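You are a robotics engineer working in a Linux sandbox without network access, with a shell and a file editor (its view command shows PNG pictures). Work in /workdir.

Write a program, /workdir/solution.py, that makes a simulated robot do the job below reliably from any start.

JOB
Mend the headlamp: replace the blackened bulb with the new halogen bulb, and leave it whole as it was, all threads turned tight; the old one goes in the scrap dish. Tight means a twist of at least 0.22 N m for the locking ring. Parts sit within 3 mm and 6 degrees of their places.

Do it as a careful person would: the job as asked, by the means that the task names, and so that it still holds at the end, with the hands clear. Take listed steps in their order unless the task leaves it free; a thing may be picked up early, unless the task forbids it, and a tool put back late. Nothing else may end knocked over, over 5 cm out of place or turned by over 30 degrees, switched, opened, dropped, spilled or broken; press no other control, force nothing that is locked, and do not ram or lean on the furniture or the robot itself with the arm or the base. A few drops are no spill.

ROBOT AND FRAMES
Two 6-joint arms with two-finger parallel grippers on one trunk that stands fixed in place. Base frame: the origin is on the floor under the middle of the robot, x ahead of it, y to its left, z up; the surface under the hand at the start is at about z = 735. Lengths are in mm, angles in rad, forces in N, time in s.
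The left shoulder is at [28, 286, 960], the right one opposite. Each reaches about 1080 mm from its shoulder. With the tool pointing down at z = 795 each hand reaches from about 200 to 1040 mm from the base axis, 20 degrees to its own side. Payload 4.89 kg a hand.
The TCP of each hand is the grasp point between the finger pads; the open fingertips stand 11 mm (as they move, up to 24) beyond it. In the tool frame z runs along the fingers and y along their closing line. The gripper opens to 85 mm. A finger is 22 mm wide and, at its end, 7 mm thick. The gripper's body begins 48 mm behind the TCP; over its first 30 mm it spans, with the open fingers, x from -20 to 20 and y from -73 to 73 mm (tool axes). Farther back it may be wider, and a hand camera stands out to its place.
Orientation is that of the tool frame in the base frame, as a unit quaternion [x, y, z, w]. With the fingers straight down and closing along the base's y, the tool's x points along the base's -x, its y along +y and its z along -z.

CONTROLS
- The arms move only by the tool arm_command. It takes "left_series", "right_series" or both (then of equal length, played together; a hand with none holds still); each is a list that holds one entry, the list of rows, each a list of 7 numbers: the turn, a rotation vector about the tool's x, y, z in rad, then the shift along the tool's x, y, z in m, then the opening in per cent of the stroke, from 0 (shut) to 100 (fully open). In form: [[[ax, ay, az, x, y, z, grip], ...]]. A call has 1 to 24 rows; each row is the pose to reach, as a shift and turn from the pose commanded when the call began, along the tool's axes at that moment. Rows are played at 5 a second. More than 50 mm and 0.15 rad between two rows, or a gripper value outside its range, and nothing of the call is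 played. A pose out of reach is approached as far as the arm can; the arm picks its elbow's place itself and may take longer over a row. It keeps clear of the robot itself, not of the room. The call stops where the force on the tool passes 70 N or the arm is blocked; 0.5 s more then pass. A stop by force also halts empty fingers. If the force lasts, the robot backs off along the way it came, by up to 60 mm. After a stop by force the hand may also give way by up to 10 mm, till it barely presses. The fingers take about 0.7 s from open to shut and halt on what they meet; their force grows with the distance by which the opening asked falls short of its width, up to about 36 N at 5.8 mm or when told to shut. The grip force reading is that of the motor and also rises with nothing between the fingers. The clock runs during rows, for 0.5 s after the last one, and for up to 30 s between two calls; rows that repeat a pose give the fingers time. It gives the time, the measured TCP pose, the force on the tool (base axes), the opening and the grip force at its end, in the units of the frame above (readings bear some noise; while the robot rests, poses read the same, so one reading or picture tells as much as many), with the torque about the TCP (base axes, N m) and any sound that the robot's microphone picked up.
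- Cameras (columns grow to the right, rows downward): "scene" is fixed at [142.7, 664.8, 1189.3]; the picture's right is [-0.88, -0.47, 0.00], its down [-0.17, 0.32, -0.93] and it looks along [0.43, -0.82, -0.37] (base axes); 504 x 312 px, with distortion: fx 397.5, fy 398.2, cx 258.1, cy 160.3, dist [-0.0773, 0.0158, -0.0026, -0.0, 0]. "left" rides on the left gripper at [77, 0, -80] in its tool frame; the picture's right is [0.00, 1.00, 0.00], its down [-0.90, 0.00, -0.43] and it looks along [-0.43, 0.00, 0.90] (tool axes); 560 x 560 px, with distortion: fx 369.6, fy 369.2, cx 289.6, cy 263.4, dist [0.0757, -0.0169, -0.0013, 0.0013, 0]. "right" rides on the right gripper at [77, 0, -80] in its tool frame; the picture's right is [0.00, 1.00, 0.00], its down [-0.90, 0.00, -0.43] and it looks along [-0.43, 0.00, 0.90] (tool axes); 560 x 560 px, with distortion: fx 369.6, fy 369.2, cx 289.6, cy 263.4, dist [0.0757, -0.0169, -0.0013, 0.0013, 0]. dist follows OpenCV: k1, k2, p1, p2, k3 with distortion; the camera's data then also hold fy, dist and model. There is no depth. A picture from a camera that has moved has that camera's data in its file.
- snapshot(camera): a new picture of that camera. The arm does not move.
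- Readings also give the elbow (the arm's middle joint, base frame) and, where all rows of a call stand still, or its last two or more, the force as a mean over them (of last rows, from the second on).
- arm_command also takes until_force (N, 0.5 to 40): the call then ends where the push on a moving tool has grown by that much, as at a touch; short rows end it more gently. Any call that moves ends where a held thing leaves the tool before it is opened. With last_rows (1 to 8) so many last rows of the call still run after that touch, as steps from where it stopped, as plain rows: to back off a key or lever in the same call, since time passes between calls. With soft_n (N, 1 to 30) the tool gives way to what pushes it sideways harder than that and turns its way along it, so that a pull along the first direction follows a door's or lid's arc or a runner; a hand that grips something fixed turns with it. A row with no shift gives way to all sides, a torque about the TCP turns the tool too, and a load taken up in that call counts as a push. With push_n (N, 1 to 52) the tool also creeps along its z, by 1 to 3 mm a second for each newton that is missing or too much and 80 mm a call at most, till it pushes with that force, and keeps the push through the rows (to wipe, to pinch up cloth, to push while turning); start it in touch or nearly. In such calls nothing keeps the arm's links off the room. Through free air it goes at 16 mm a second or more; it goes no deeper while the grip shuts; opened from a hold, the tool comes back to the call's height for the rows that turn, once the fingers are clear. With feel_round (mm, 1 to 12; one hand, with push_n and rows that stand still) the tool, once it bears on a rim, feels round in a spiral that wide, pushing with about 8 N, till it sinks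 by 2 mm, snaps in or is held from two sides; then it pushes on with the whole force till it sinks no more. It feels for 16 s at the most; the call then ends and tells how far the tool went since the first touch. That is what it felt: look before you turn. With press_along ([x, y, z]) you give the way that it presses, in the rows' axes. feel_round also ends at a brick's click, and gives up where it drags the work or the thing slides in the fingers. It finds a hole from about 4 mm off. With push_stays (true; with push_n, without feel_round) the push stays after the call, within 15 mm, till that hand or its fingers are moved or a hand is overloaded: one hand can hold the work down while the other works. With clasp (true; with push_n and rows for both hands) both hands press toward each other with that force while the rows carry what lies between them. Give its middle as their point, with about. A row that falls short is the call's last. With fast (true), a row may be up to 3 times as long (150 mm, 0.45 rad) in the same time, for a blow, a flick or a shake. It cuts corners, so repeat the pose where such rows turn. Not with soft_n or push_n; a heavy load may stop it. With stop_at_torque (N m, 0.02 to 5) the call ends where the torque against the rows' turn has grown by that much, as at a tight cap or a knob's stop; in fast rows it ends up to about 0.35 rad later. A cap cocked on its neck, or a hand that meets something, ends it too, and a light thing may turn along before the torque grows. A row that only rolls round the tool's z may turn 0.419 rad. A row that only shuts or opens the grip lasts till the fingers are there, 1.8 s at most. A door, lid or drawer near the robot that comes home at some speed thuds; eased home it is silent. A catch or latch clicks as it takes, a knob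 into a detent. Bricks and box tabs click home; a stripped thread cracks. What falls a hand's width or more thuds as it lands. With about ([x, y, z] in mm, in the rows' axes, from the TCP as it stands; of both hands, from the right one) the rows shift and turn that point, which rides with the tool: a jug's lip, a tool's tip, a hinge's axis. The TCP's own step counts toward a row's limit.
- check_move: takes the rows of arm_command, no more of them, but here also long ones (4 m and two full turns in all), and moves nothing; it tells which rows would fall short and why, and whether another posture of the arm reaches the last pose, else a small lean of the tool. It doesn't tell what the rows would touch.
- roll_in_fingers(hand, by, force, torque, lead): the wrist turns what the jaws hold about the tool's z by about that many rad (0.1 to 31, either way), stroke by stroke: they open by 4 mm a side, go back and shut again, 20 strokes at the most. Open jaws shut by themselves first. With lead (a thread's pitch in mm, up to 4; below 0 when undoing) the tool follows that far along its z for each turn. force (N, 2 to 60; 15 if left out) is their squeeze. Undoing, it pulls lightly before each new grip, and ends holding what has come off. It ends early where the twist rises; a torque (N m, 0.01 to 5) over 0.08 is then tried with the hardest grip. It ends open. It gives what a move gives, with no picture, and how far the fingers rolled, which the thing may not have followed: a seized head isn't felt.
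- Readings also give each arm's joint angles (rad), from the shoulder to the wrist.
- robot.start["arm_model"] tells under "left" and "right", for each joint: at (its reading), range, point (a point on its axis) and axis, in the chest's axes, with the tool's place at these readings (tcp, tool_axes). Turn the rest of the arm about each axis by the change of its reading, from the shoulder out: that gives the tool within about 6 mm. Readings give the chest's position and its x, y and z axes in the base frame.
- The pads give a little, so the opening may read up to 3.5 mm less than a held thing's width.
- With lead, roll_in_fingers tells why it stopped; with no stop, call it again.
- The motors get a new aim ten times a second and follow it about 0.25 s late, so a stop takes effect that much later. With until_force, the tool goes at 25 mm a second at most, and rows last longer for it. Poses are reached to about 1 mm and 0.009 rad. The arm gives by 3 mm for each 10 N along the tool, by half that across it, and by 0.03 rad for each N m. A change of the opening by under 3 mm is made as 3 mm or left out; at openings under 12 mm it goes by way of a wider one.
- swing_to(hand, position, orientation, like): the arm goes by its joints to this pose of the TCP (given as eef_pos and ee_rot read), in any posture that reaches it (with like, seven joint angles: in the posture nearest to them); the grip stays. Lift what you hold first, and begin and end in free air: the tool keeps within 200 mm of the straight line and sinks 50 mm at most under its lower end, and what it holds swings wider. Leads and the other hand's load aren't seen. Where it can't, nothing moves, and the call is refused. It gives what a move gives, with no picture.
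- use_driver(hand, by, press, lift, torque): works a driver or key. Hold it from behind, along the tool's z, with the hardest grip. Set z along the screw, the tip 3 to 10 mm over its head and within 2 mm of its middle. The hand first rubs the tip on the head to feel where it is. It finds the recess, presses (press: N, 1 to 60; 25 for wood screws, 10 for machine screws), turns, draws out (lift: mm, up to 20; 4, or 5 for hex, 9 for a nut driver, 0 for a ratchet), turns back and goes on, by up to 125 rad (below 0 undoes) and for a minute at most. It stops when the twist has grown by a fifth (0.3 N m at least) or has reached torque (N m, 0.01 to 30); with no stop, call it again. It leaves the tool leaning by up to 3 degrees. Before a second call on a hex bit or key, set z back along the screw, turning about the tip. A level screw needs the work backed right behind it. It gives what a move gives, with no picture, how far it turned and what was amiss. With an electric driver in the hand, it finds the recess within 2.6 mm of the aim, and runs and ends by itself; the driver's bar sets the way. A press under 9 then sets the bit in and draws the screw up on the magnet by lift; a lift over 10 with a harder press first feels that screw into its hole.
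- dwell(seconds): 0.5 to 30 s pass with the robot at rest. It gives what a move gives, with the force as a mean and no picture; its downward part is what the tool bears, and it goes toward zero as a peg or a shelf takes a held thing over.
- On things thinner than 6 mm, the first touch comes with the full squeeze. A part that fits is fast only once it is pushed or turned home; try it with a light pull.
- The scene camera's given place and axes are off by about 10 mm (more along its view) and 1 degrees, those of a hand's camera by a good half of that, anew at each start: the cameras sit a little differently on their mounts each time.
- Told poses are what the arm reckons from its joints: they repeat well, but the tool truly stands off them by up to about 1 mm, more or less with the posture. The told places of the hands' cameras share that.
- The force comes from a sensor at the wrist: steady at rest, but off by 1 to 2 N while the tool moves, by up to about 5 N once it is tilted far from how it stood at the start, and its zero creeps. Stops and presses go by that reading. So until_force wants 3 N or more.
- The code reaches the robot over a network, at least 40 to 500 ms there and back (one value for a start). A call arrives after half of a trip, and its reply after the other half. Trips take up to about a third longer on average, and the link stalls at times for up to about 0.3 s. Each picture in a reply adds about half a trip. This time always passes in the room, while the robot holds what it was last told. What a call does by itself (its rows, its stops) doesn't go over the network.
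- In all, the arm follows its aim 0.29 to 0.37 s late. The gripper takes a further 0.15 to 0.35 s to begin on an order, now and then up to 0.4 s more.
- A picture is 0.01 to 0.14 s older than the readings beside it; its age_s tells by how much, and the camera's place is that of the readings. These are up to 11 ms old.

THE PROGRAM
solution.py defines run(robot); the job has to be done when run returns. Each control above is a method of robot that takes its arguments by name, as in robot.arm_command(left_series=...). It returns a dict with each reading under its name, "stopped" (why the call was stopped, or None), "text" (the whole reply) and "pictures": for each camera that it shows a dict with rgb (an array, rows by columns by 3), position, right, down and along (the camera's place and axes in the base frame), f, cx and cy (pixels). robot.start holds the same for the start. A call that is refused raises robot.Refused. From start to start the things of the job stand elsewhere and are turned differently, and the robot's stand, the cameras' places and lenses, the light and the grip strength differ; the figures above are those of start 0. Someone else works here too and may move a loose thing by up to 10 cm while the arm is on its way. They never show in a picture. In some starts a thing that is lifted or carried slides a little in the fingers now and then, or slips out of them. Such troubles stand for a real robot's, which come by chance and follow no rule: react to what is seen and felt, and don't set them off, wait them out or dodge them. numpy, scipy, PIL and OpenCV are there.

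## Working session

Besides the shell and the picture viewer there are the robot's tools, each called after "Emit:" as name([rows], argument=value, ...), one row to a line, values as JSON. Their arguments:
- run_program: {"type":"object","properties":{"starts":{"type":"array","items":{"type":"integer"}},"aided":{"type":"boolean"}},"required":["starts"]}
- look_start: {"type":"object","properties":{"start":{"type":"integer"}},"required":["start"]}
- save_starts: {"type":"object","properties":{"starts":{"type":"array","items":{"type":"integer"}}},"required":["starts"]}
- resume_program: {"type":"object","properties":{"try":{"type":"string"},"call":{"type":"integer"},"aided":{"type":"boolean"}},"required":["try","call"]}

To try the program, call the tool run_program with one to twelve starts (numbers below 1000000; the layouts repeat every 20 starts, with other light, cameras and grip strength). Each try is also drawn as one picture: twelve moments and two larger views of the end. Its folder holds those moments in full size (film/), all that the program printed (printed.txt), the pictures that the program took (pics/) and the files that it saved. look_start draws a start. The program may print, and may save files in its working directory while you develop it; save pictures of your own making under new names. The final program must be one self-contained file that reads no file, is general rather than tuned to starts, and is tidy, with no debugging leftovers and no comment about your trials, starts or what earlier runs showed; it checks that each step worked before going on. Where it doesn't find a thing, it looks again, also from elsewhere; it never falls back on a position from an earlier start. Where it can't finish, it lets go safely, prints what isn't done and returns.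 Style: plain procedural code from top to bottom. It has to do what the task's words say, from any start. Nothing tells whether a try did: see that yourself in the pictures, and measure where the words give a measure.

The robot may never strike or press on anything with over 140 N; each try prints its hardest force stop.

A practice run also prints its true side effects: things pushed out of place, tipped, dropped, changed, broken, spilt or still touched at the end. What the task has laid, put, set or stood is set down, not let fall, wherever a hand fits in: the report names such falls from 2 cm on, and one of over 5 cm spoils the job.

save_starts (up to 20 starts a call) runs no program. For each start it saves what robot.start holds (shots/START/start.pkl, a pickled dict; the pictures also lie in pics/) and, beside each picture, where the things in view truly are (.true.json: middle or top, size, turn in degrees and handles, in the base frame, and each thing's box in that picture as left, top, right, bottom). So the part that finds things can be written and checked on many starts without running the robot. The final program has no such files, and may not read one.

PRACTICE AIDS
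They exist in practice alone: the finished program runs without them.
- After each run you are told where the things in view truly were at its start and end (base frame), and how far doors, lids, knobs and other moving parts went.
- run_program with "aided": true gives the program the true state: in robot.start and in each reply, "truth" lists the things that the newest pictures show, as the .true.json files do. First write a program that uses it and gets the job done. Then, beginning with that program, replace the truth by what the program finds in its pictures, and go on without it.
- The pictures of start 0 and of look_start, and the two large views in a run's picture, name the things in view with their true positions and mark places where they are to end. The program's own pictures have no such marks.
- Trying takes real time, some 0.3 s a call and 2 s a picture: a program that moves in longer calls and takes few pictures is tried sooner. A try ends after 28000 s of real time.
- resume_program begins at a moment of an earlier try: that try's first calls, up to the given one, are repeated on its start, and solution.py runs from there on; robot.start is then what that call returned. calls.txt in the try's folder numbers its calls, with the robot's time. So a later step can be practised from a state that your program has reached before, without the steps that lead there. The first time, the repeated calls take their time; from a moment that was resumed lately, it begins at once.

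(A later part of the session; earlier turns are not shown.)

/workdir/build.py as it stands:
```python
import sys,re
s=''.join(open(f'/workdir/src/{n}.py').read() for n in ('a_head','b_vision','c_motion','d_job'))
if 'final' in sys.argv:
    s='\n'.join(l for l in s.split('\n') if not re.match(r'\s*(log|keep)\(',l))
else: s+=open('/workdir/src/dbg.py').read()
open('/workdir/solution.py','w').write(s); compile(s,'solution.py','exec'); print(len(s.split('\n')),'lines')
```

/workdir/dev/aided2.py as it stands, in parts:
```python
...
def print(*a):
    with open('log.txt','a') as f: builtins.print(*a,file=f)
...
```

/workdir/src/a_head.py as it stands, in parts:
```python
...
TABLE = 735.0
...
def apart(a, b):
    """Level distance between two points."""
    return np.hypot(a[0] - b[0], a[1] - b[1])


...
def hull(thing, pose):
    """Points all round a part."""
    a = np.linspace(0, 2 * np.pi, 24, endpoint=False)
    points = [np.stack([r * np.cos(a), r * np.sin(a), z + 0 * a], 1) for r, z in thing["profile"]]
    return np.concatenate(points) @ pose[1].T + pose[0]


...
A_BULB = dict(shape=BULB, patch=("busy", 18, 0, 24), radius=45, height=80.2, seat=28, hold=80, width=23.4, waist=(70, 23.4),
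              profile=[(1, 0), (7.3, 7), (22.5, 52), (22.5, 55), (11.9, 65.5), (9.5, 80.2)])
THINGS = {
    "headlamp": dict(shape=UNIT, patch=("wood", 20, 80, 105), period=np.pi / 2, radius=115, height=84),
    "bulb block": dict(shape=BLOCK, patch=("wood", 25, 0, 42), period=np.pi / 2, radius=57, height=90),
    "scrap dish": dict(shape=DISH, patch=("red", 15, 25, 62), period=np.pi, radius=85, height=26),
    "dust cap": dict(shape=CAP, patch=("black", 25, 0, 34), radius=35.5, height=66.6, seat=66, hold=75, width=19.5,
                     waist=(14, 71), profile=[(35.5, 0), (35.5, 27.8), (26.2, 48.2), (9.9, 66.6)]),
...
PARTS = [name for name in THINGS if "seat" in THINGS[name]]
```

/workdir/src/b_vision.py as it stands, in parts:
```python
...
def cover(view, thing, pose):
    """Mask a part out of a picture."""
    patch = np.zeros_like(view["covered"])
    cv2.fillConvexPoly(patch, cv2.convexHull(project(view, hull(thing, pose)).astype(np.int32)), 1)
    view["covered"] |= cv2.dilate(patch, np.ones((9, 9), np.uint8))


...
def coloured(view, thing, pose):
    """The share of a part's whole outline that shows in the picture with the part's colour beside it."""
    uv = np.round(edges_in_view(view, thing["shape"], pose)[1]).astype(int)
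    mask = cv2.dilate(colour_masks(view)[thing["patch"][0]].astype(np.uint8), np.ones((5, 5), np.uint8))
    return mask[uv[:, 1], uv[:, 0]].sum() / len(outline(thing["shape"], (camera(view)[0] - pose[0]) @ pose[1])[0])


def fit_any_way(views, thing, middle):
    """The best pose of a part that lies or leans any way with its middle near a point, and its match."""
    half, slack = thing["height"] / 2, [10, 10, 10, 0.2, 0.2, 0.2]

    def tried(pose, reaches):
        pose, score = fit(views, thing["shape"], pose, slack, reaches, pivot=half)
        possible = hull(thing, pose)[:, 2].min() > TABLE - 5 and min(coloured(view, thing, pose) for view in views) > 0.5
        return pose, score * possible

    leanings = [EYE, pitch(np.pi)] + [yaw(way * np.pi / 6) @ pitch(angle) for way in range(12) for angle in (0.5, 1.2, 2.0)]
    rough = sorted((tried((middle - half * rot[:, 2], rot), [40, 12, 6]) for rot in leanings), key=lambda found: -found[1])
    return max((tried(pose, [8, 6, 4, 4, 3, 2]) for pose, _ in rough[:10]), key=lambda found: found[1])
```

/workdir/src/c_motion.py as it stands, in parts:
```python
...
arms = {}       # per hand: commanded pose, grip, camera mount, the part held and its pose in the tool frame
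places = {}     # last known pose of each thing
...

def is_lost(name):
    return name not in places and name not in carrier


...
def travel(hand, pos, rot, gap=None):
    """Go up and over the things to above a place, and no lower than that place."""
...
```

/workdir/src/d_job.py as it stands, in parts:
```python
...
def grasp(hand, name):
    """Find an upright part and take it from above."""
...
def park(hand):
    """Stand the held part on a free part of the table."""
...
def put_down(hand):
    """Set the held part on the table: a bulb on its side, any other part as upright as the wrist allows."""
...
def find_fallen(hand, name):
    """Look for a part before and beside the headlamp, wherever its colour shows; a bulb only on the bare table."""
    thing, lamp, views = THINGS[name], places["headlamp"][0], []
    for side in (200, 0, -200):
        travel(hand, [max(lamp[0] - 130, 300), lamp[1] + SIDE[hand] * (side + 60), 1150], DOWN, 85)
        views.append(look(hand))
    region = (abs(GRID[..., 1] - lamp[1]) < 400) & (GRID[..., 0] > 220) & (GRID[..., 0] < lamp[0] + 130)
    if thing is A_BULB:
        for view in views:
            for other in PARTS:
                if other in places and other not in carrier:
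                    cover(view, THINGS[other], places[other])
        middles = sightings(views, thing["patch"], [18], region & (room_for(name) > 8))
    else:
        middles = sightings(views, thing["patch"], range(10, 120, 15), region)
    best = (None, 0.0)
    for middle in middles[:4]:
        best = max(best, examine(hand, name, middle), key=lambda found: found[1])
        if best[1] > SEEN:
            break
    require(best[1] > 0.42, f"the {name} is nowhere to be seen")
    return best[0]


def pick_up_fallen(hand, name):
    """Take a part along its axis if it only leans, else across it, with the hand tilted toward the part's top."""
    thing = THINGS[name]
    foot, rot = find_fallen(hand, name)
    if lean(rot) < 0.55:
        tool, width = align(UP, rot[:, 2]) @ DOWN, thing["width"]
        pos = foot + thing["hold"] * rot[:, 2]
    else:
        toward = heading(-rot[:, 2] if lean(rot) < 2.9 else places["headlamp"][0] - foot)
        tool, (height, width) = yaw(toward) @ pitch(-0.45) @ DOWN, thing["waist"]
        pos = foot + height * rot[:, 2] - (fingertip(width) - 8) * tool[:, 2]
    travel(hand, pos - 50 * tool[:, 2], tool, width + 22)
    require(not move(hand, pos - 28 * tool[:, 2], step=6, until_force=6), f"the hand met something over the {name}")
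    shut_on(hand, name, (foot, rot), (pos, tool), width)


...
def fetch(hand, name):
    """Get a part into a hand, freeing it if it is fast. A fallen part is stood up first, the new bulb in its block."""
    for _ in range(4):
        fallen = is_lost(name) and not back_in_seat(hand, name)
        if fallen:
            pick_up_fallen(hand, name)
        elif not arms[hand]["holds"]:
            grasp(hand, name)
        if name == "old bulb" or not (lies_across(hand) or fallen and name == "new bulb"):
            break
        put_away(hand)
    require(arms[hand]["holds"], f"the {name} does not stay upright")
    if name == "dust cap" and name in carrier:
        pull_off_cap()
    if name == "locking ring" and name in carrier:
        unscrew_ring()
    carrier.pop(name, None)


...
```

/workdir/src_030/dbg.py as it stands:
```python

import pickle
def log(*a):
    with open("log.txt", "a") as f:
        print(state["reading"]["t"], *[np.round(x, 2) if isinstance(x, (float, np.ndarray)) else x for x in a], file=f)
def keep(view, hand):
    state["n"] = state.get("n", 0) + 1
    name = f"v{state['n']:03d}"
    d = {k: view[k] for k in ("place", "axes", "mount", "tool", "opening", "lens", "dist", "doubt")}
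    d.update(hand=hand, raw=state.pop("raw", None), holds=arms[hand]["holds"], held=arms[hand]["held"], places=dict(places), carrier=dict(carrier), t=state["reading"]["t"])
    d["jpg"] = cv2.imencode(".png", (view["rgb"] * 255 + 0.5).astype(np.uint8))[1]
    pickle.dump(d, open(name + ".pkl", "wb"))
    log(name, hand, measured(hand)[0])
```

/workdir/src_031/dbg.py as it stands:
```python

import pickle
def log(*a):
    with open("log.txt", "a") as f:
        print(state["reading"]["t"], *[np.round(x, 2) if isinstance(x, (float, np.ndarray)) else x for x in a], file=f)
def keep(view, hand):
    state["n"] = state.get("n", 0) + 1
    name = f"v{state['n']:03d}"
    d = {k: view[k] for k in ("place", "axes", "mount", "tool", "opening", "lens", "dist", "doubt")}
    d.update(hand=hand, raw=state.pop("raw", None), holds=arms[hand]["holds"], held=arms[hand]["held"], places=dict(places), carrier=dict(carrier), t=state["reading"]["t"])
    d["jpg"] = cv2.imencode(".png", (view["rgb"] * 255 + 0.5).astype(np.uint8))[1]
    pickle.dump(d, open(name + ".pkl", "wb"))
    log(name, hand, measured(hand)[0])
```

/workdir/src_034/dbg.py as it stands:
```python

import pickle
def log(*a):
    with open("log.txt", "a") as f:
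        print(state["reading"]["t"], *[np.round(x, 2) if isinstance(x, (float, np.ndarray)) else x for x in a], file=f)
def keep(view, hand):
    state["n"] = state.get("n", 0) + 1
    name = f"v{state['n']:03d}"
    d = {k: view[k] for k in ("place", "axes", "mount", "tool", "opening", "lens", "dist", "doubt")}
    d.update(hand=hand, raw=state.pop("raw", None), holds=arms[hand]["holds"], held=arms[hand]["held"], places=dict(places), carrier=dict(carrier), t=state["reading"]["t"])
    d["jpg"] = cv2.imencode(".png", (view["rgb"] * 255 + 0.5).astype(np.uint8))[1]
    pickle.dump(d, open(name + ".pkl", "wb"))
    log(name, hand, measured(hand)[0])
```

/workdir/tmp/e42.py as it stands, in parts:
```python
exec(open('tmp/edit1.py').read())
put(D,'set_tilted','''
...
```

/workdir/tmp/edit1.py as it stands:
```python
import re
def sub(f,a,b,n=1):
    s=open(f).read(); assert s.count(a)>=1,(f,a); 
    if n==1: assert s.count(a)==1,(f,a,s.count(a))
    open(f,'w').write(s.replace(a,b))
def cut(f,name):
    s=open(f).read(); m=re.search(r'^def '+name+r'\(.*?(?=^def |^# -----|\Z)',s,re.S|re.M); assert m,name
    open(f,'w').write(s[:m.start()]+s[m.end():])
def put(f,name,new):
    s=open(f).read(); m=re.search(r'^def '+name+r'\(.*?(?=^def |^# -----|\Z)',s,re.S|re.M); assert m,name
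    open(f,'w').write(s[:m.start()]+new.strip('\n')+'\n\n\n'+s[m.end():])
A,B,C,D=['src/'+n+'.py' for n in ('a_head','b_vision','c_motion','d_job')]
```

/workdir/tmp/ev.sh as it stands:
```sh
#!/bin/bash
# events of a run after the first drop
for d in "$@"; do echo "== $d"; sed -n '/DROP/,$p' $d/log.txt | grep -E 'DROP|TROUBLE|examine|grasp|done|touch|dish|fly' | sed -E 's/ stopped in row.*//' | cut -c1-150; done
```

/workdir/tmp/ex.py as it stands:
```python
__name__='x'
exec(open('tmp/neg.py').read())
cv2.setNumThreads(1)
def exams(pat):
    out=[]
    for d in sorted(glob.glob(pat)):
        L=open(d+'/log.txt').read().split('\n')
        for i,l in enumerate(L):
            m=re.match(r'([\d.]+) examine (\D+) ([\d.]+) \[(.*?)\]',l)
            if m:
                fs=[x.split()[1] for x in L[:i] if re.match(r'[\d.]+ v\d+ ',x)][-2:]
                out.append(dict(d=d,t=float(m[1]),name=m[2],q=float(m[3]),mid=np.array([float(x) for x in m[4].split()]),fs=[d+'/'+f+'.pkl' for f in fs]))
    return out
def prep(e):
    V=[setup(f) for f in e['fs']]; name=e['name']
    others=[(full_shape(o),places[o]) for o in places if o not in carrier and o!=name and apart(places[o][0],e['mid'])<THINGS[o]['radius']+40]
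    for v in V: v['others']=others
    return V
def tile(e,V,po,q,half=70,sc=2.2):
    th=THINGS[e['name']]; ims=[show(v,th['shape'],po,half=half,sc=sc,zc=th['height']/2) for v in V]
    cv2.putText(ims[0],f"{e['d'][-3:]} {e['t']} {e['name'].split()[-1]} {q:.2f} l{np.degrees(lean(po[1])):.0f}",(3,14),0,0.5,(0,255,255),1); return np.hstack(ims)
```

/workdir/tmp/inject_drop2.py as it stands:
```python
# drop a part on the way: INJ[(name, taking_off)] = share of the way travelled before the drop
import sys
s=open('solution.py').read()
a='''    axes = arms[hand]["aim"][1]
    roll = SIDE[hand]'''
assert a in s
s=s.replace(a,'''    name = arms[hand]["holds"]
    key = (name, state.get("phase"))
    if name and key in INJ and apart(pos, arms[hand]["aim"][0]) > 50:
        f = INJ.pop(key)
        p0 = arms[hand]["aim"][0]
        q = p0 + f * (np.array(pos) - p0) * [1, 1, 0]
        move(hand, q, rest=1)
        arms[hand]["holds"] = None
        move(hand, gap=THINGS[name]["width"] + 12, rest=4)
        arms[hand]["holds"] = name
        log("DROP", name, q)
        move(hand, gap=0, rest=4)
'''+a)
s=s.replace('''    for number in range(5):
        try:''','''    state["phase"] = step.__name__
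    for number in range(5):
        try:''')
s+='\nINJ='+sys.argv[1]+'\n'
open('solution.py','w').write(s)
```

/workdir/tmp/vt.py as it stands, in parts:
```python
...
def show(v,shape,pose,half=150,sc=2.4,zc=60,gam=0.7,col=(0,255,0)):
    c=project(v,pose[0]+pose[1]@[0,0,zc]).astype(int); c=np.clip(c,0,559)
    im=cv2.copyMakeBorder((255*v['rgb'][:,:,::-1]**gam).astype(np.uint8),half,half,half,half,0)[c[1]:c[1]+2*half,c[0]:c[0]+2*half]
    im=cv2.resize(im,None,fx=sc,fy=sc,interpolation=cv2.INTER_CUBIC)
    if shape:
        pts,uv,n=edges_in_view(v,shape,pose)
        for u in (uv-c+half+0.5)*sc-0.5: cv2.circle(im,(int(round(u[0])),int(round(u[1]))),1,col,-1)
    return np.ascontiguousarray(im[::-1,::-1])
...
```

```bash
cd /workdir && tmp/ev.sh runs/038_start6 runs/038_start9 runs/038_start11 | awk '!(/examine/ && $0 ~ / 0\.[0-3][0-9]* \[/ && ++n>14)' | head -130
```

```text
== runs/038_start6
238.7 DROP locking ring [424.68  60.34 903.2 ]
242.2 TROUBLE unscrew the locking ring the locking ring slipped out of the fingers
268.9 examine locking ring 0.8 [424.  64. 745.] [426.02  62.44 735.86] 0.47 0.61
283.0 grasp locking ring 44.8 [-0.04  0.17  0.24] [0.0, -0.1, 0.1]
296.5 touch locking ring [ 1.13 -0.06  0.76] [-0.1, -0.2, 0.0]
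300.4 ===== done unscrew the locking ring
312.6 grasp pressure collar 32.4 [0.44 0.13 0.  ] [-0.5, -0.1, 0.3]
325.2 touch pressure collar [-0.09  0.05  0.4 ] [-0.7, -0.1, 0.4]
329.3 ===== done take off the pressure collar
350.1 grasp old bulb 23.6 [ 0.12  0.19 -0.77] [-0.3, 0.2, 0.0]
356.1 DROP old bulb [543.77  49.84 922.22]
358.7 TROUBLE put the old bulb in the scrap dish the old bulb slipped out of the fingers
367.2 track scrap dish 0.8 [612.99 185.26 735.  ] -6.34
367.2 dish 1.0 1.0
387.6 examine old bulb 0.59 [484. 104. 753.] [505.61  58.37 739.9 ] 73.22 -1.62
402.9 grasp old bulb 22.8 [0.69 0.01 0.38] [0.0, -0.2, 0.1]
407.8 track scrap dish 0.82 [613.15 186.21 735.  ] -6.88
415.1 dish 1.0 0.79
421.4 touch old bulb [-0.46 -0.3   0.12] [0.4, 0.6, -0.3]
432.0 track scrap dish 0.76 [612.56 186.42 735.  ] -6.55
432.0 dish 0.89 1.0
437.5 ===== done put the old bulb in the scrap dish
450.3 grasp new bulb 23.2 [-0.   -0.   -0.03] [-0.4, -0.7, 0.3]
456.8 DROP new bulb [ 547.24 -220.64  922.92]
459.4 TROUBLE fit the new bulb the new bulb slipped out of the fingers
485.9 examine new bulb 0.27 [ 508. -228.  753.] [ 554.18 -206.82  736.37] 68.41 -2.84
492.0 examine new bulb 0.22 [ 532. -224.  753.] [ 541.05 -279.95  735.52] 70.93 -4.09
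498.2 examine new bulb 0.24 [ 484. -232.  753.] [ 466.   -251.5   771.81] 109.15 -2.48
505.4 examine new bulb 0.18 [540. 128. 753.] [521.26 159.62 813.79] 130.07 19.9
505.4 TROUBLE fit the new bulb the new bulb is nowhere to be seen
534.8 examine new bulb 0.29 [ 512. -228.  753.] [ 559.9  -230.24  741.65] 70.66 2.08
540.9 examine new bulb 0.21 [ 488. -228.  753.] [ 482.25 -189.88  835.18] 118.3 53.81
547.2 examine new bulb 0.19 [ 536. -224.  753.] [ 487.   -203.41  835.03] 135.55 36.13
554.5 examine new bulb 0.21 [540. 128. 753.] [490.17 138.04 745.32] 66.41 6.47
554.5 TROUBLE fit the new bulb the new bulb is nowhere to be seen
583.9 examine new bulb 0.39 [ 508. -228.  753.] [ 556.58 -211.2   739.68] 70.36 0.16
590.1 examine new bulb 0.21 [ 532. -224.  753.] [ 512.61 -185.88  831.75] 129.21 38.71
596.4 examine new bulb 0.22 [ 484. -228.  753.] [ 475.41 -245.43  738.45] 73.79 -3.65
603.6 examine new bulb 0.35 [540. 128. 753.] [595.66 145.39 800.61] 112.89 23.5
603.6 TROUBLE fit the new bulb the new bulb is nowhere to be seen
633.5 examine new bulb 0.37 [ 512. -228.  753.] [ 557.55 -211.66  743.67] 73.24 2.14
639.8 examine new bulb 0.21 [ 488. -228.  753.] [ 534.94 -189.12  737.85] 68.4 -1.36
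646.1 examine new bulb 0.4 [ 536. -224.  753.] [ 558.44 -212.54  742.98] 73.2 1.49
653.4 TROUBLE fit the new bulb the new bulb is nowhere to be seen
== runs/038_start9
219.1 DROP locking ring [ 410.84 -147.42  903.9 ]
221.5 TROUBLE unscrew the locking ring the locking ring slipped out of the fingers
246.5 examine locking ring 0.73 [384. -64. 760.] [390.03 -59.3  750.73] 29.2 0.74
259.6 grasp locking ring 44.5 [-0.11  0.36 -0.6 ] [0.7, 0.6, 0.6]
271.0 touch locking ring [0.13 0.05 0.52] [0.3, -0.3, 0.0]
274.6 ===== done unscrew the locking ring
284.4 grasp pressure collar 32.5 [-0.1  -0.48  0.26] [0.0, -0.2, -0.1]
295.7 touch pressure collar [-0.88 -0.25 -0.65] [0.2, 0.1, 0.5]
299.3 ===== done take off the pressure collar
315.9 grasp old bulb 23.6 [-0.08 -0.1  -0.54] [-0.1, 0.3, 1.2]
321.3 DROP old bulb [487.45 148.38 922.34]
323.7 TROUBLE put the old bulb in the scrap dish the old bulb slipped out of the fingers
331.2 track scrap dish 0.82 [549.59 281.49 735.  ] 1.53
331.2 dish 1.0 1.0
347.1 examine old bulb 0.52 [484. 164. 753.] [490.99 129.4  738.2 ] 73.35 -3.44
351.9 examine old bulb 0.53 [488. 188. 753.] [490.74 129.57 738.8 ] 73.05 -2.54
362.4 examine old bulb 0.49 [480. 140. 753.] [427.32 165.52 736.27] 70.65 -3.3
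374.6 TROUBLE put the old bulb in the scrap dish the fingers met something on the way to the old bulb
384.9 track scrap dish 0.83 [549.44 281.68 735.  ] 1.75
384.9 dish 1.0 1.0
400.9 examine old bulb 0.54 [484. 164. 753.] [491.94 128.89 738.13] 73.68 -3.81
430.4 grasp old bulb 23.6 [-0.25 -0.09 -0.  ] [-0.3, 0.1, 0.3]
435.2 track scrap dish 0.9 [549.66 281.52 735.  ] 1.65
441.2 dish 1.0 0.8
446.8 touch old bulb [-0.19  0.45 -2.  ] [-0.5, 0.8, 0.3]
456.6 track scrap dish 0.8 [549.34 281.85 735.  ] 1.64
456.6 dish 0.88 1.0
460.7 ===== done put the old bulb in the scrap dish
471.6 grasp new bulb 23.6 [ 0.5  -0.06  0.23] [0.3, -0.1, 0.2]
477.0 DROP new bulb [ 486.83 -144.79  923.29]
479.3 TROUBLE fit the new bulb the new bulb slipped out of the fingers
501.3 examine new bulb 0.45 [ 484. -128.  753.] [ 509.31 -167.95  740.7 ] 72.48 -0.1
513.5 examine new bulb 0.45 [ 460. -124.  753.] [ 508.87 -168.15  740.9 ] 72.39 0.19
532.1 grasp new bulb 23.2 [ 0.24 -0.3  -0.38] [-1.5, -0.4, -1.4]
548.4 touch new bulb [ 0.33 -0.12  1.62] [-2.1, -1.1, -1.4]
565.7 grasp new bulb 23.2 [-0.39 -0.09 -0.15] [-0.1, -0.1, 0.1]
578.8 touch new bulb [ 0.29  0.63 -0.35] [0.1, 0.2, -0.2]
586.0 ===== done fit the new bulb
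596.3 grasp pressure collar 32.5 [-0.28  0.36 -0.2 ] [0.2, -0.1, 0.2]
602.0 DROP pressure collar [383.65 -26.53 891.1 ]
604.6 TROUBLE fit the pressure collar the pressure collar slipped out of the fingers
624.4 TROUBLE fit the pressure collar the pressure collar is nowhere to be seen
645.5 TROUBLE fit the pressure collar the pressure collar is nowhere to be seen
660.4 TROUBLE fit the pressure collar the pressure collar is nowhere to be seen
675.0 TROUBLE fit the pressure collar the pressure collar is nowhere to be seen
== runs/038_start11
208.5 DROP locking ring [ 313.34 -168.98  904.1 ]
211.0 TROUBLE unscrew the locking ring the locking ring slipped out of the fingers
233.2 examine locking ring 0.85 [ 312. -180.  745.] [ 314.11 -177.01  735.94] 0.41 0.72
245.3 grasp locking ring 0.0 [0.09 0.22 0.26] [-0.9, 0.1, -0.6]
245.3 TROUBLE unscrew the locking ring the fingers missed the locking ring
264.2 examine locking ring 0.87 [ 260. -104.  745.] [ 260.9  -104.45  735.45] 0.26 0.31
276.5 grasp locking ring 44.8 [ 0.08 -0.08 -0.35] [0.1, 0.4, -0.3]
286.9 touch locking ring [-0.21  0.03  0.64] [-0.4, 0.2, 1.0]
290.3 ===== done unscrew the locking ring
298.6 grasp pressure collar 32.3 [-0.33  0.5   0.32] [-0.6, 0.4, 0.4]
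310.0 touch pressure collar [ 0.1   0.23 -0.42] [-0.3, 0.2, 1.0]
313.3 ===== done take off the pressure collar
330.7 grasp old bulb 23.7 [ 0.   -0.32  0.17] [-0.2, -0.3, 1.2]
336.0 DROP old bulb [434.78  99.04 923.25]
338.3 TROUBLE put the old bulb in the scrap dish the old bulb slipped out of the fingers
345.2 track scrap dish 0.83 [495.5 233.2 735. ] -7.16
345.2 dish 1.0 1.0
373.7 TROUBLE put the old bulb in the scrap dish the old bulb is nowhere to be seen
381.5 track scrap dish 0.79 [495.22 233.57 735.  ] -7.32
381.5 dish 1.0 1.0
396.2 examine old bulb 0.52 [436. 152. 753.] [432.26  95.39 738.23] 71.89 -1.97
422.1 TROUBLE put the old bulb in the scrap dish the fingers met something on the way to the old bulb
432.2 track scrap dish 0.83 [495.34 233.79 735.  ] -7.84
432.2 dish 1.0 1.0
451.2 examine old bulb 0.61 [436. 156. 753.] [431.33  95.33 739.46] 74.59 -3.38
463.1 TROUBLE put the old bulb in the scrap dish the fingers met something on the way to the old bulb
473.5 track scrap dish 0.8 [496.03 233.24 735.  ] -7.87
473.5 dish 1.0 1.0
488.2 examine old bulb 0.55 [436. 156. 753.] [431.13  94.91 739.79] 74.46 -2.93
513.7 TROUBLE put the old bulb in the scrap dish the fingers met something on the way to the old bulb
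```

```bash
cd /workdir && cat > tmp/x3.py <<'EOF'
exec(open('tmp/ex.py').read())
ims=[]
for e in exams('runs/038_start*'):
    if e['t'] in (583.9,501.3,387.6,451.2):
        V=prep(e); po,q=fit_any_way(V,THINGS[e['name']],e['mid']); print(e['t'],q,po[0]); 
        ims.append(np.hstack([tile(e,V,po,q,half=60,sc=2.6)]+[show(v,None,po,half=60,sc=2.6,zc=40) for v in V]))
cv2.imwrite('tmp/o.png',np.vstack(ims))
EOF
python3 tmp/x3.py; grep -A3 -B12 'TROUBLE' runs/038_start11/log.txt | tail -30 | cut -c1-160
```

```text
451.2 0.6015070168074627 [431.32  95.33 739.48]
387.6 0.5975049990450753 [505.64  58.37 739.86]
583.9 0.3943451203911104 [ 556.6  -211.17  739.75]
501.3 0.4423304966922668 [ 509.34 -167.98  740.7 ]
434.7 v070 left [414.2 -35.2 897.7]
434.7 track headlamp 0.74 [414.95 -34.79 735.  ] 0.09
434.7 track old bulb 0.27 [414.32 -34.77 763.  ] 0.0
437.8 v071 left [ 300.   225.4 1150. ]
439.9 v072 left [ 300.    25.  1149.5]
441.9 v073 left [ 299.6 -174.9 1150. ]
445.2 v074 left [428.5  82.1 890.9]
446.8 v075 left [427.8 181.9 891.1]
446.8 examine old bulb 0.25 [428. 132. 753.] [431.91 104.1  760.42] 67.27 21.39
449.6 v076 left [436.7 106.1 891.3]
451.2 v077 left [436.5 206.2 891.7]
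451.2 examine old bulb 0.61 [436. 156. 753.] [431.33  95.33 739.46] 74.59 -3.38
463.1 TROUBLE put the old bulb in the scrap dish the fingers met something on the way to the old bulb
473.5 v078 left [455.8 233.7 945.1]
473.5 track scrap dish 0.8 [496.03 233.24 735.  ] -7.87
473.5 dish 1.0 1.0
--
486.6 v083 left [436.8 105.2 890.8]
488.2 v084 left [437.  205.8 891.2]
488.2 examine old bulb 0.55 [436. 156. 753.] [431.13  94.91 739.79] 74.46 -2.93
491.3 v085 left [428.6  81.6 891.7]
492.9 v086 left [428.1 181.6 890.6]
492.9 examine old bulb 0.27 [428. 132. 753.] [429.17 103.36 761.21] 66.94 22.24
496.1 v087 left [427.9  57.6 890.9]
497.7 v088 left [428.2 158.1 890.7]
497.7 examine old bulb 0.37 [428. 108. 753.] [431.92  96.21 740.25] 65.48 1.52
500.1 v089 left [420.9 125.7 891. ]
501.7 v090 left [420.2 225.5 891.3]
501.7 examine old bulb 0.29 [420. 176. 753.] [418.08 187.07 780.84] 120.83 -3.42
513.7 TROUBLE put the old bulb in the scrap dish the fingers met something on the way to the old bulb
```

View /workdir/tmp/o.png

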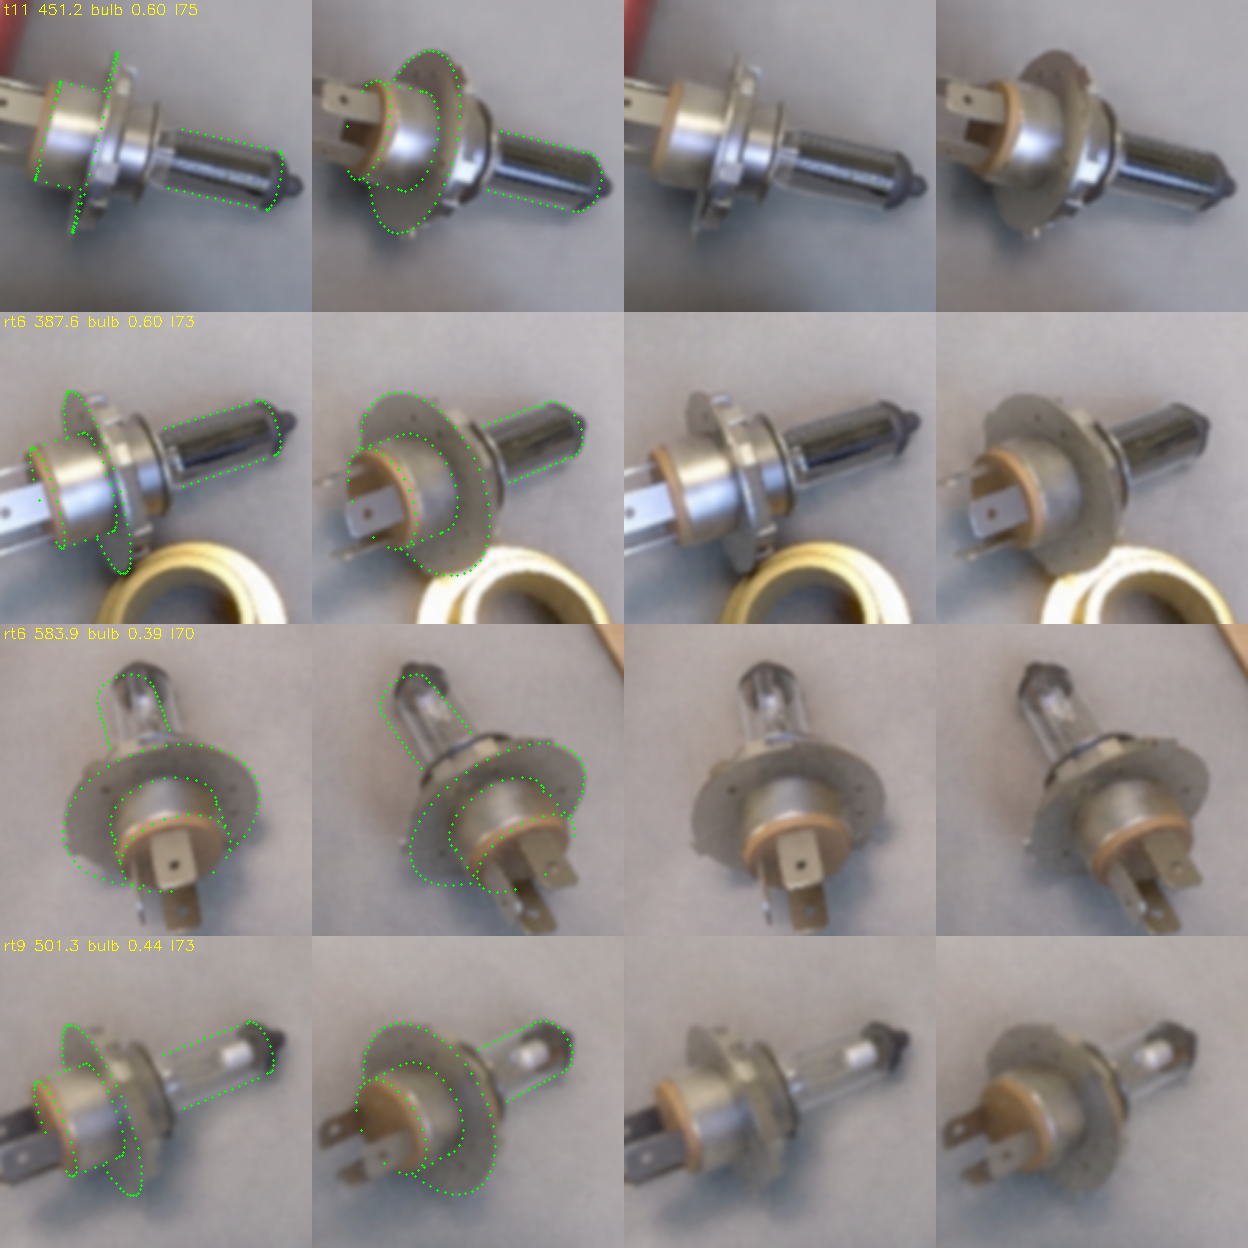

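View /workdir/runs/038_start9/film.png

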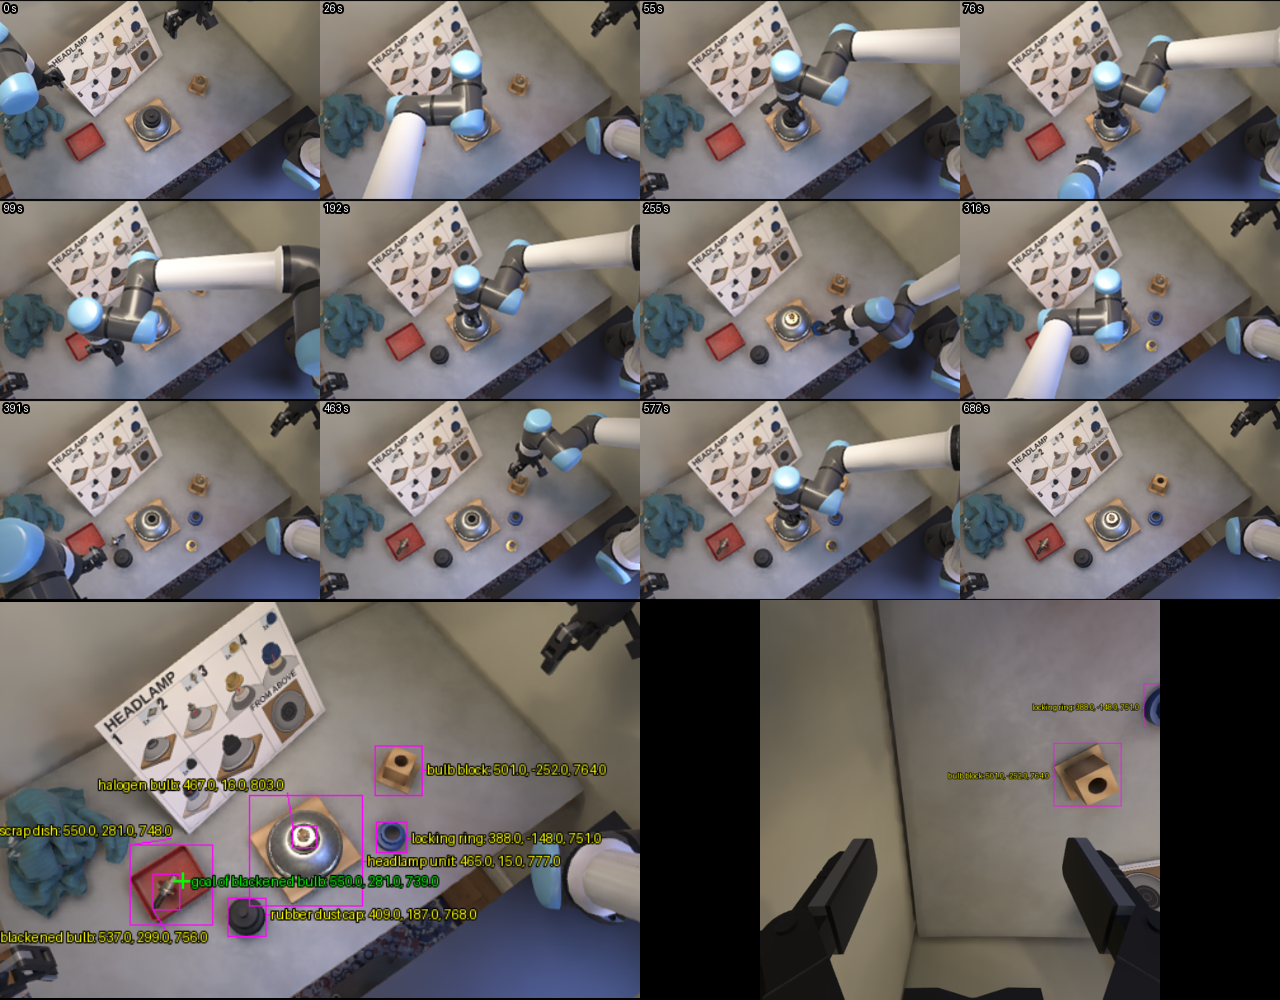

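```bash
cd /workdir && cat > tmp/e43.py <<'EOF'
exec(open('tmp/edit1.py').read())
sub(B,'''        possible = hull(thing, pose)[:, 2].min() > TABLE - 5 and min(coloured(view, thing, pose) for view in views) > 0.5
        return pose, score * possible
''','''        rests = -5 < hull(thing, pose)[:, 2].min() - TABLE < (5 if thing is A_BULB else 120)
        return pose, score * (rests and min(coloured(view, thing, pose) for view in views) > 0.5)
''')
sub(B,'for way in range(12) for angle in (0.5, 1.2, 2.0)]','for way in range(12) for angle in (0.5, 1.27, 2.0)]')
sub(D,'best[1] > 0.42','best[1] > 0.36')
sub(D,'''            for other in PARTS:
                if other in places and other not in carrier:
                    cover(view, THINGS[other], places[other])
''','''            for other in parked():
                cover(view, THINGS[other], places[other])
''')
sub(C,'''def is_lost(name):''','''def parked():
    return [name for name in PARTS if name in places and name not in carrier and THINGS[name] is not A_BULB]


def is_lost(name):''')
sub(D,'''def pick_up_fallen(hand, name):''','''def make_way(hand, name, pose):
    """Move the parked parts that stand too near to where a fallen part is to be gripped."""
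    crowding = [other for other in parked() if apart(places[other][0], pose[0]) < 85]
    places[name] = pose
    try:
        for other in crowding:
            grasp(hand, other)
            park(hand)
    finally:
        del places[name]


def pick_up_fallen(hand, name):''')
sub(D,'''    travel(hand, pos - 50 * tool[:, 2], tool, width + 22)
''','''    make_way(hand, name, (pos, rot))
    travel(hand, pos - 50 * tool[:, 2], tool, width + 22)
''')
sub(D,'''    for _ in range(4):
        fallen = is_lost(name)''','''    if arms[hand]["holds"] not in (None, name):
        put_down(hand)
    for _ in range(4):
        fallen = is_lost(name)''')
sub(A,'profile=[(1, 0), (7.3, 7), (22.5, 52), (22.5, 55), (11.9, 65.5), (9.5, 80.2)]','profile=[(1, 2), (7.3, 9), (22.3, 53), (22.3, 55), (11.9, 65.5), (9.5, 80.2)]')
EOF
grep -n "hull(" src/*.py | cut -c1-170
```

```text
src/a_head.py:92:def hull(thing, pose):
src/b_vision.py:60:    cv2.fillConvexPoly(patch, cv2.convexHull(project(view, hull(thing, pose)).astype(np.int32)), 1)
src/b_vision.py:269:        possible = hull(thing, pose)[:, 2].min() > TABLE - 5 and min(coloured(view, thing, pose) for view in views) > 0.5
src/c_motion.py:63:    points = hull(THINGS[arms[hand]["holds"]], held_pose(hand, (np.zeros(3), rot)))
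src/d_job.py:199:    log("examine", name, score, middle, pose[0], np.degrees(lean(pose[1])), hull(THINGS[name], pose)[:, 2].min() - TABLE)
```

```bash
cd /workdir && sed -i '$d' tmp/e43.py && sed -i 's/rests = -5 < hull/rests = -6 < hull/' tmp/e43.py && python3 tmp/e43.py && python3 build.py && python3 tmp/inject_drop2.py '{("old bulb","scrap_old_bulb"):0.5,("new bulb","put_on"):0.4,("locking ring","put_on"):0.25,("dust cap","put_on"):0.4}'
```

```text
1234 lines
```

Emit:
run_program(starts=[4,6,11])

```text
start 4: the program ran to its end; ended at 946 s after 407 calls; force stops 0; side effects: none; picture: runs/039_start4/film.png
truly, at the start (base frame, mm): 
truly, at the end (base frame, mm): headlamp unit middle [415.0, 15.0, 777.0], turned -90.0 degrees; pressure collar middle [414.0, 15.0, 826.0], turned -85.0 degrees; locking ring middle [415.0, 15.0, 823.0], turned 72.0 degrees; rubber dust cap middle [308.0, -196.0, 765.0], turned 25.0 degrees; blackened bulb middle [519.0, 310.0, 755.0], turned 167.0 degrees; scrap dish top [514.0, 291.0, 739.0], turned -92.0 degrees; scrap dish middle [514.0, 291.0, 748.0], turned -92.0 degrees; bulb block middle [457.0, -232.0, 764.0], turned -64.0 degrees; teal work t-shirt middle [704.0, 446.0, 778.0], its own corners (two of the hem, then the upper outer ends) [[579.0, 445.0, 744.0], [727.0, 459.0, 742.0], [613.0, 332.0, 737.0], [622.0, 507.0, 736.0]], the middle of its top edge [841.0, 415.0, 742.0], 14% lying open
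Trying to put the old bulb in the scrap dish: the old bulb slipped out of the fingers.
Trying to fit the new bulb: the new bulb slipped out of the fingers.
Trying to fit the new bulb: the dust cap slipped out of the fingers.
Trying to screw the locking ring tight: the locking ring slipped out of the fingers.
Trying to press on the dust cap: the right hand did not get where it was sent.
Trying to press on the dust cap: the right hand did not get where it was sent.
Trying to press on the dust cap: the right hand did not get where it was sent.
Trying to press on the dust cap: the right hand did not get where it was sent.
Trying to press on the dust cap: the right hand did not get where it was sent.
Not done: press on the dust cap.

start 6: the program ran to its end; ended at 705 s after 307 calls; force stops 0; side effects: none; picture: runs/039_start6/film.png
truly, at the start (base frame, mm): 
truly, at the end (base frame, mm): headlamp unit middle [515.0, -85.0, 777.0], turned -90.0 degrees; halogen bulb middle [572.0, -196.0, 752.0], turned -28.0 degrees; pressure collar middle [415.0, -236.0, 744.0], turned -91.0 degrees; rubber dust cap middle [421.0, 68.0, 768.0], turned -90.0 degrees; blackened bulb middle [605.0, 200.0, 756.0], turned -79.0 degrees; scrap dish top [613.0, 186.0, 739.0], turned -96.0 degrees; bulb block middle [569.0, -311.0, 764.0], turned -71.0 degrees
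Trying to put the old bulb in the scrap dish: the old bulb slipped out of the fingers.
Trying to fit the new bulb: the new bulb slipped out of the fingers.
Trying to fit the new bulb: the fingers met something on the way to the new bulb.
Trying to fit the new bulb: the fingers met something on the way to the new bulb.
Trying to fit the new bulb: the fingers met something on the way to the new bulb.
Trying to fit the new bulb: the fingers met something on the way to the new bulb.
Not done: fit the new bulb; fit the pressure collar; screw the locking ring tight; press on the dust cap.

start 11: the program ran to its end; ended at 609 s after 318 calls; force stops 0; side effects: none; picture: runs/039_start11/film.png
truly, at the start (base frame, mm): headlamp unit middle [415.0, -35.0, 777.0], turned -90.0 degrees; halogen bulb middle [414.0, -226.0, 785.0], turned -110.0 degrees; rubber dust cap middle [415.0, -35.0, 835.0], turned -90.0 degrees; scrap dish top [495.0, 232.0, 739.0], turned -97.0 degrees; headlamp leaflet middle [703.0, -79.0, 868.0], turned -94.0 degrees; scrap dish middle [495.0, 232.0, 748.0], turned -97.0 degrees; bulb block middle [413.0, -226.0, 764.0], turned -110.0 degrees; teal work t-shirt middle [704.0, 396.0, 778.0], its own corners (two of the hem, then the upper outer ends) [[579.0, 395.0, 744.0], [727.0, 409.0, 742.0], [613.0, 282.0, 737.0], [622.0, 457.0, 736.0]], the middle of its top edge [841.0, 365.0, 742.0], 14% lying open
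truly, at the end (base frame, mm): headlamp unit middle [415.0, -35.0, 777.0], turned -90.0 degrees; halogen bulb middle [547.0, -441.0, 753.0], turned -158.0 degrees; pressure collar middle [336.0, 232.0, 744.0], turned -87.0 degrees; locking ring middle [304.0, -175.0, 751.0], turned 84.0 degrees; rubber dust cap middle [317.0, -301.0, 768.0], turned -30.0 degrees; blackened bulb middle [491.0, 258.0, 757.0], turned 29.0 degrees; scrap dish top [495.0, 232.0, 739.0], turned -97.0 degrees; bulb block middle [402.0, -227.0, 764.0], turned -105.0 degrees; scrap dish middle [495.0, 232.0, 748.0], turned -97.0 degrees; teal work t-shirt middle [704.0, 396.0, 778.0], its own corners (two of the hem, then the upper outer ends) [[579.0, 395.0, 744.0], [727.0, 409.0, 742.0], [613.0, 282.0, 737.0], [622.0, 457.0, 736.0]], the middle of its top edge [841.0, 365.0, 742.0], 14% lying open
Trying to take off the pressure collar: the pressure collar slipped out of the fingers.
Trying to put the old bulb in the scrap dish: the old bulb slipped out of the fingers.
Trying to put the old bulb in the scrap dish: the fingers missed the old bulb.
Trying to fit the new bulb: the new bulb slipped out of the fingers.
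Trying to fit the new bulb: the hand met something over the new bulb.
Trying to fit the new bulb: the new bulb did not come to rest where it should.
Trying to fit the new bulb: the new bulb did not come to rest where it should.
Trying to fit the new bulb: the new bulb slipped out of the fingers.
Not done: fit the new bulb; fit the pressure collar; screw the locking ring tight; press on the dust cap.
```

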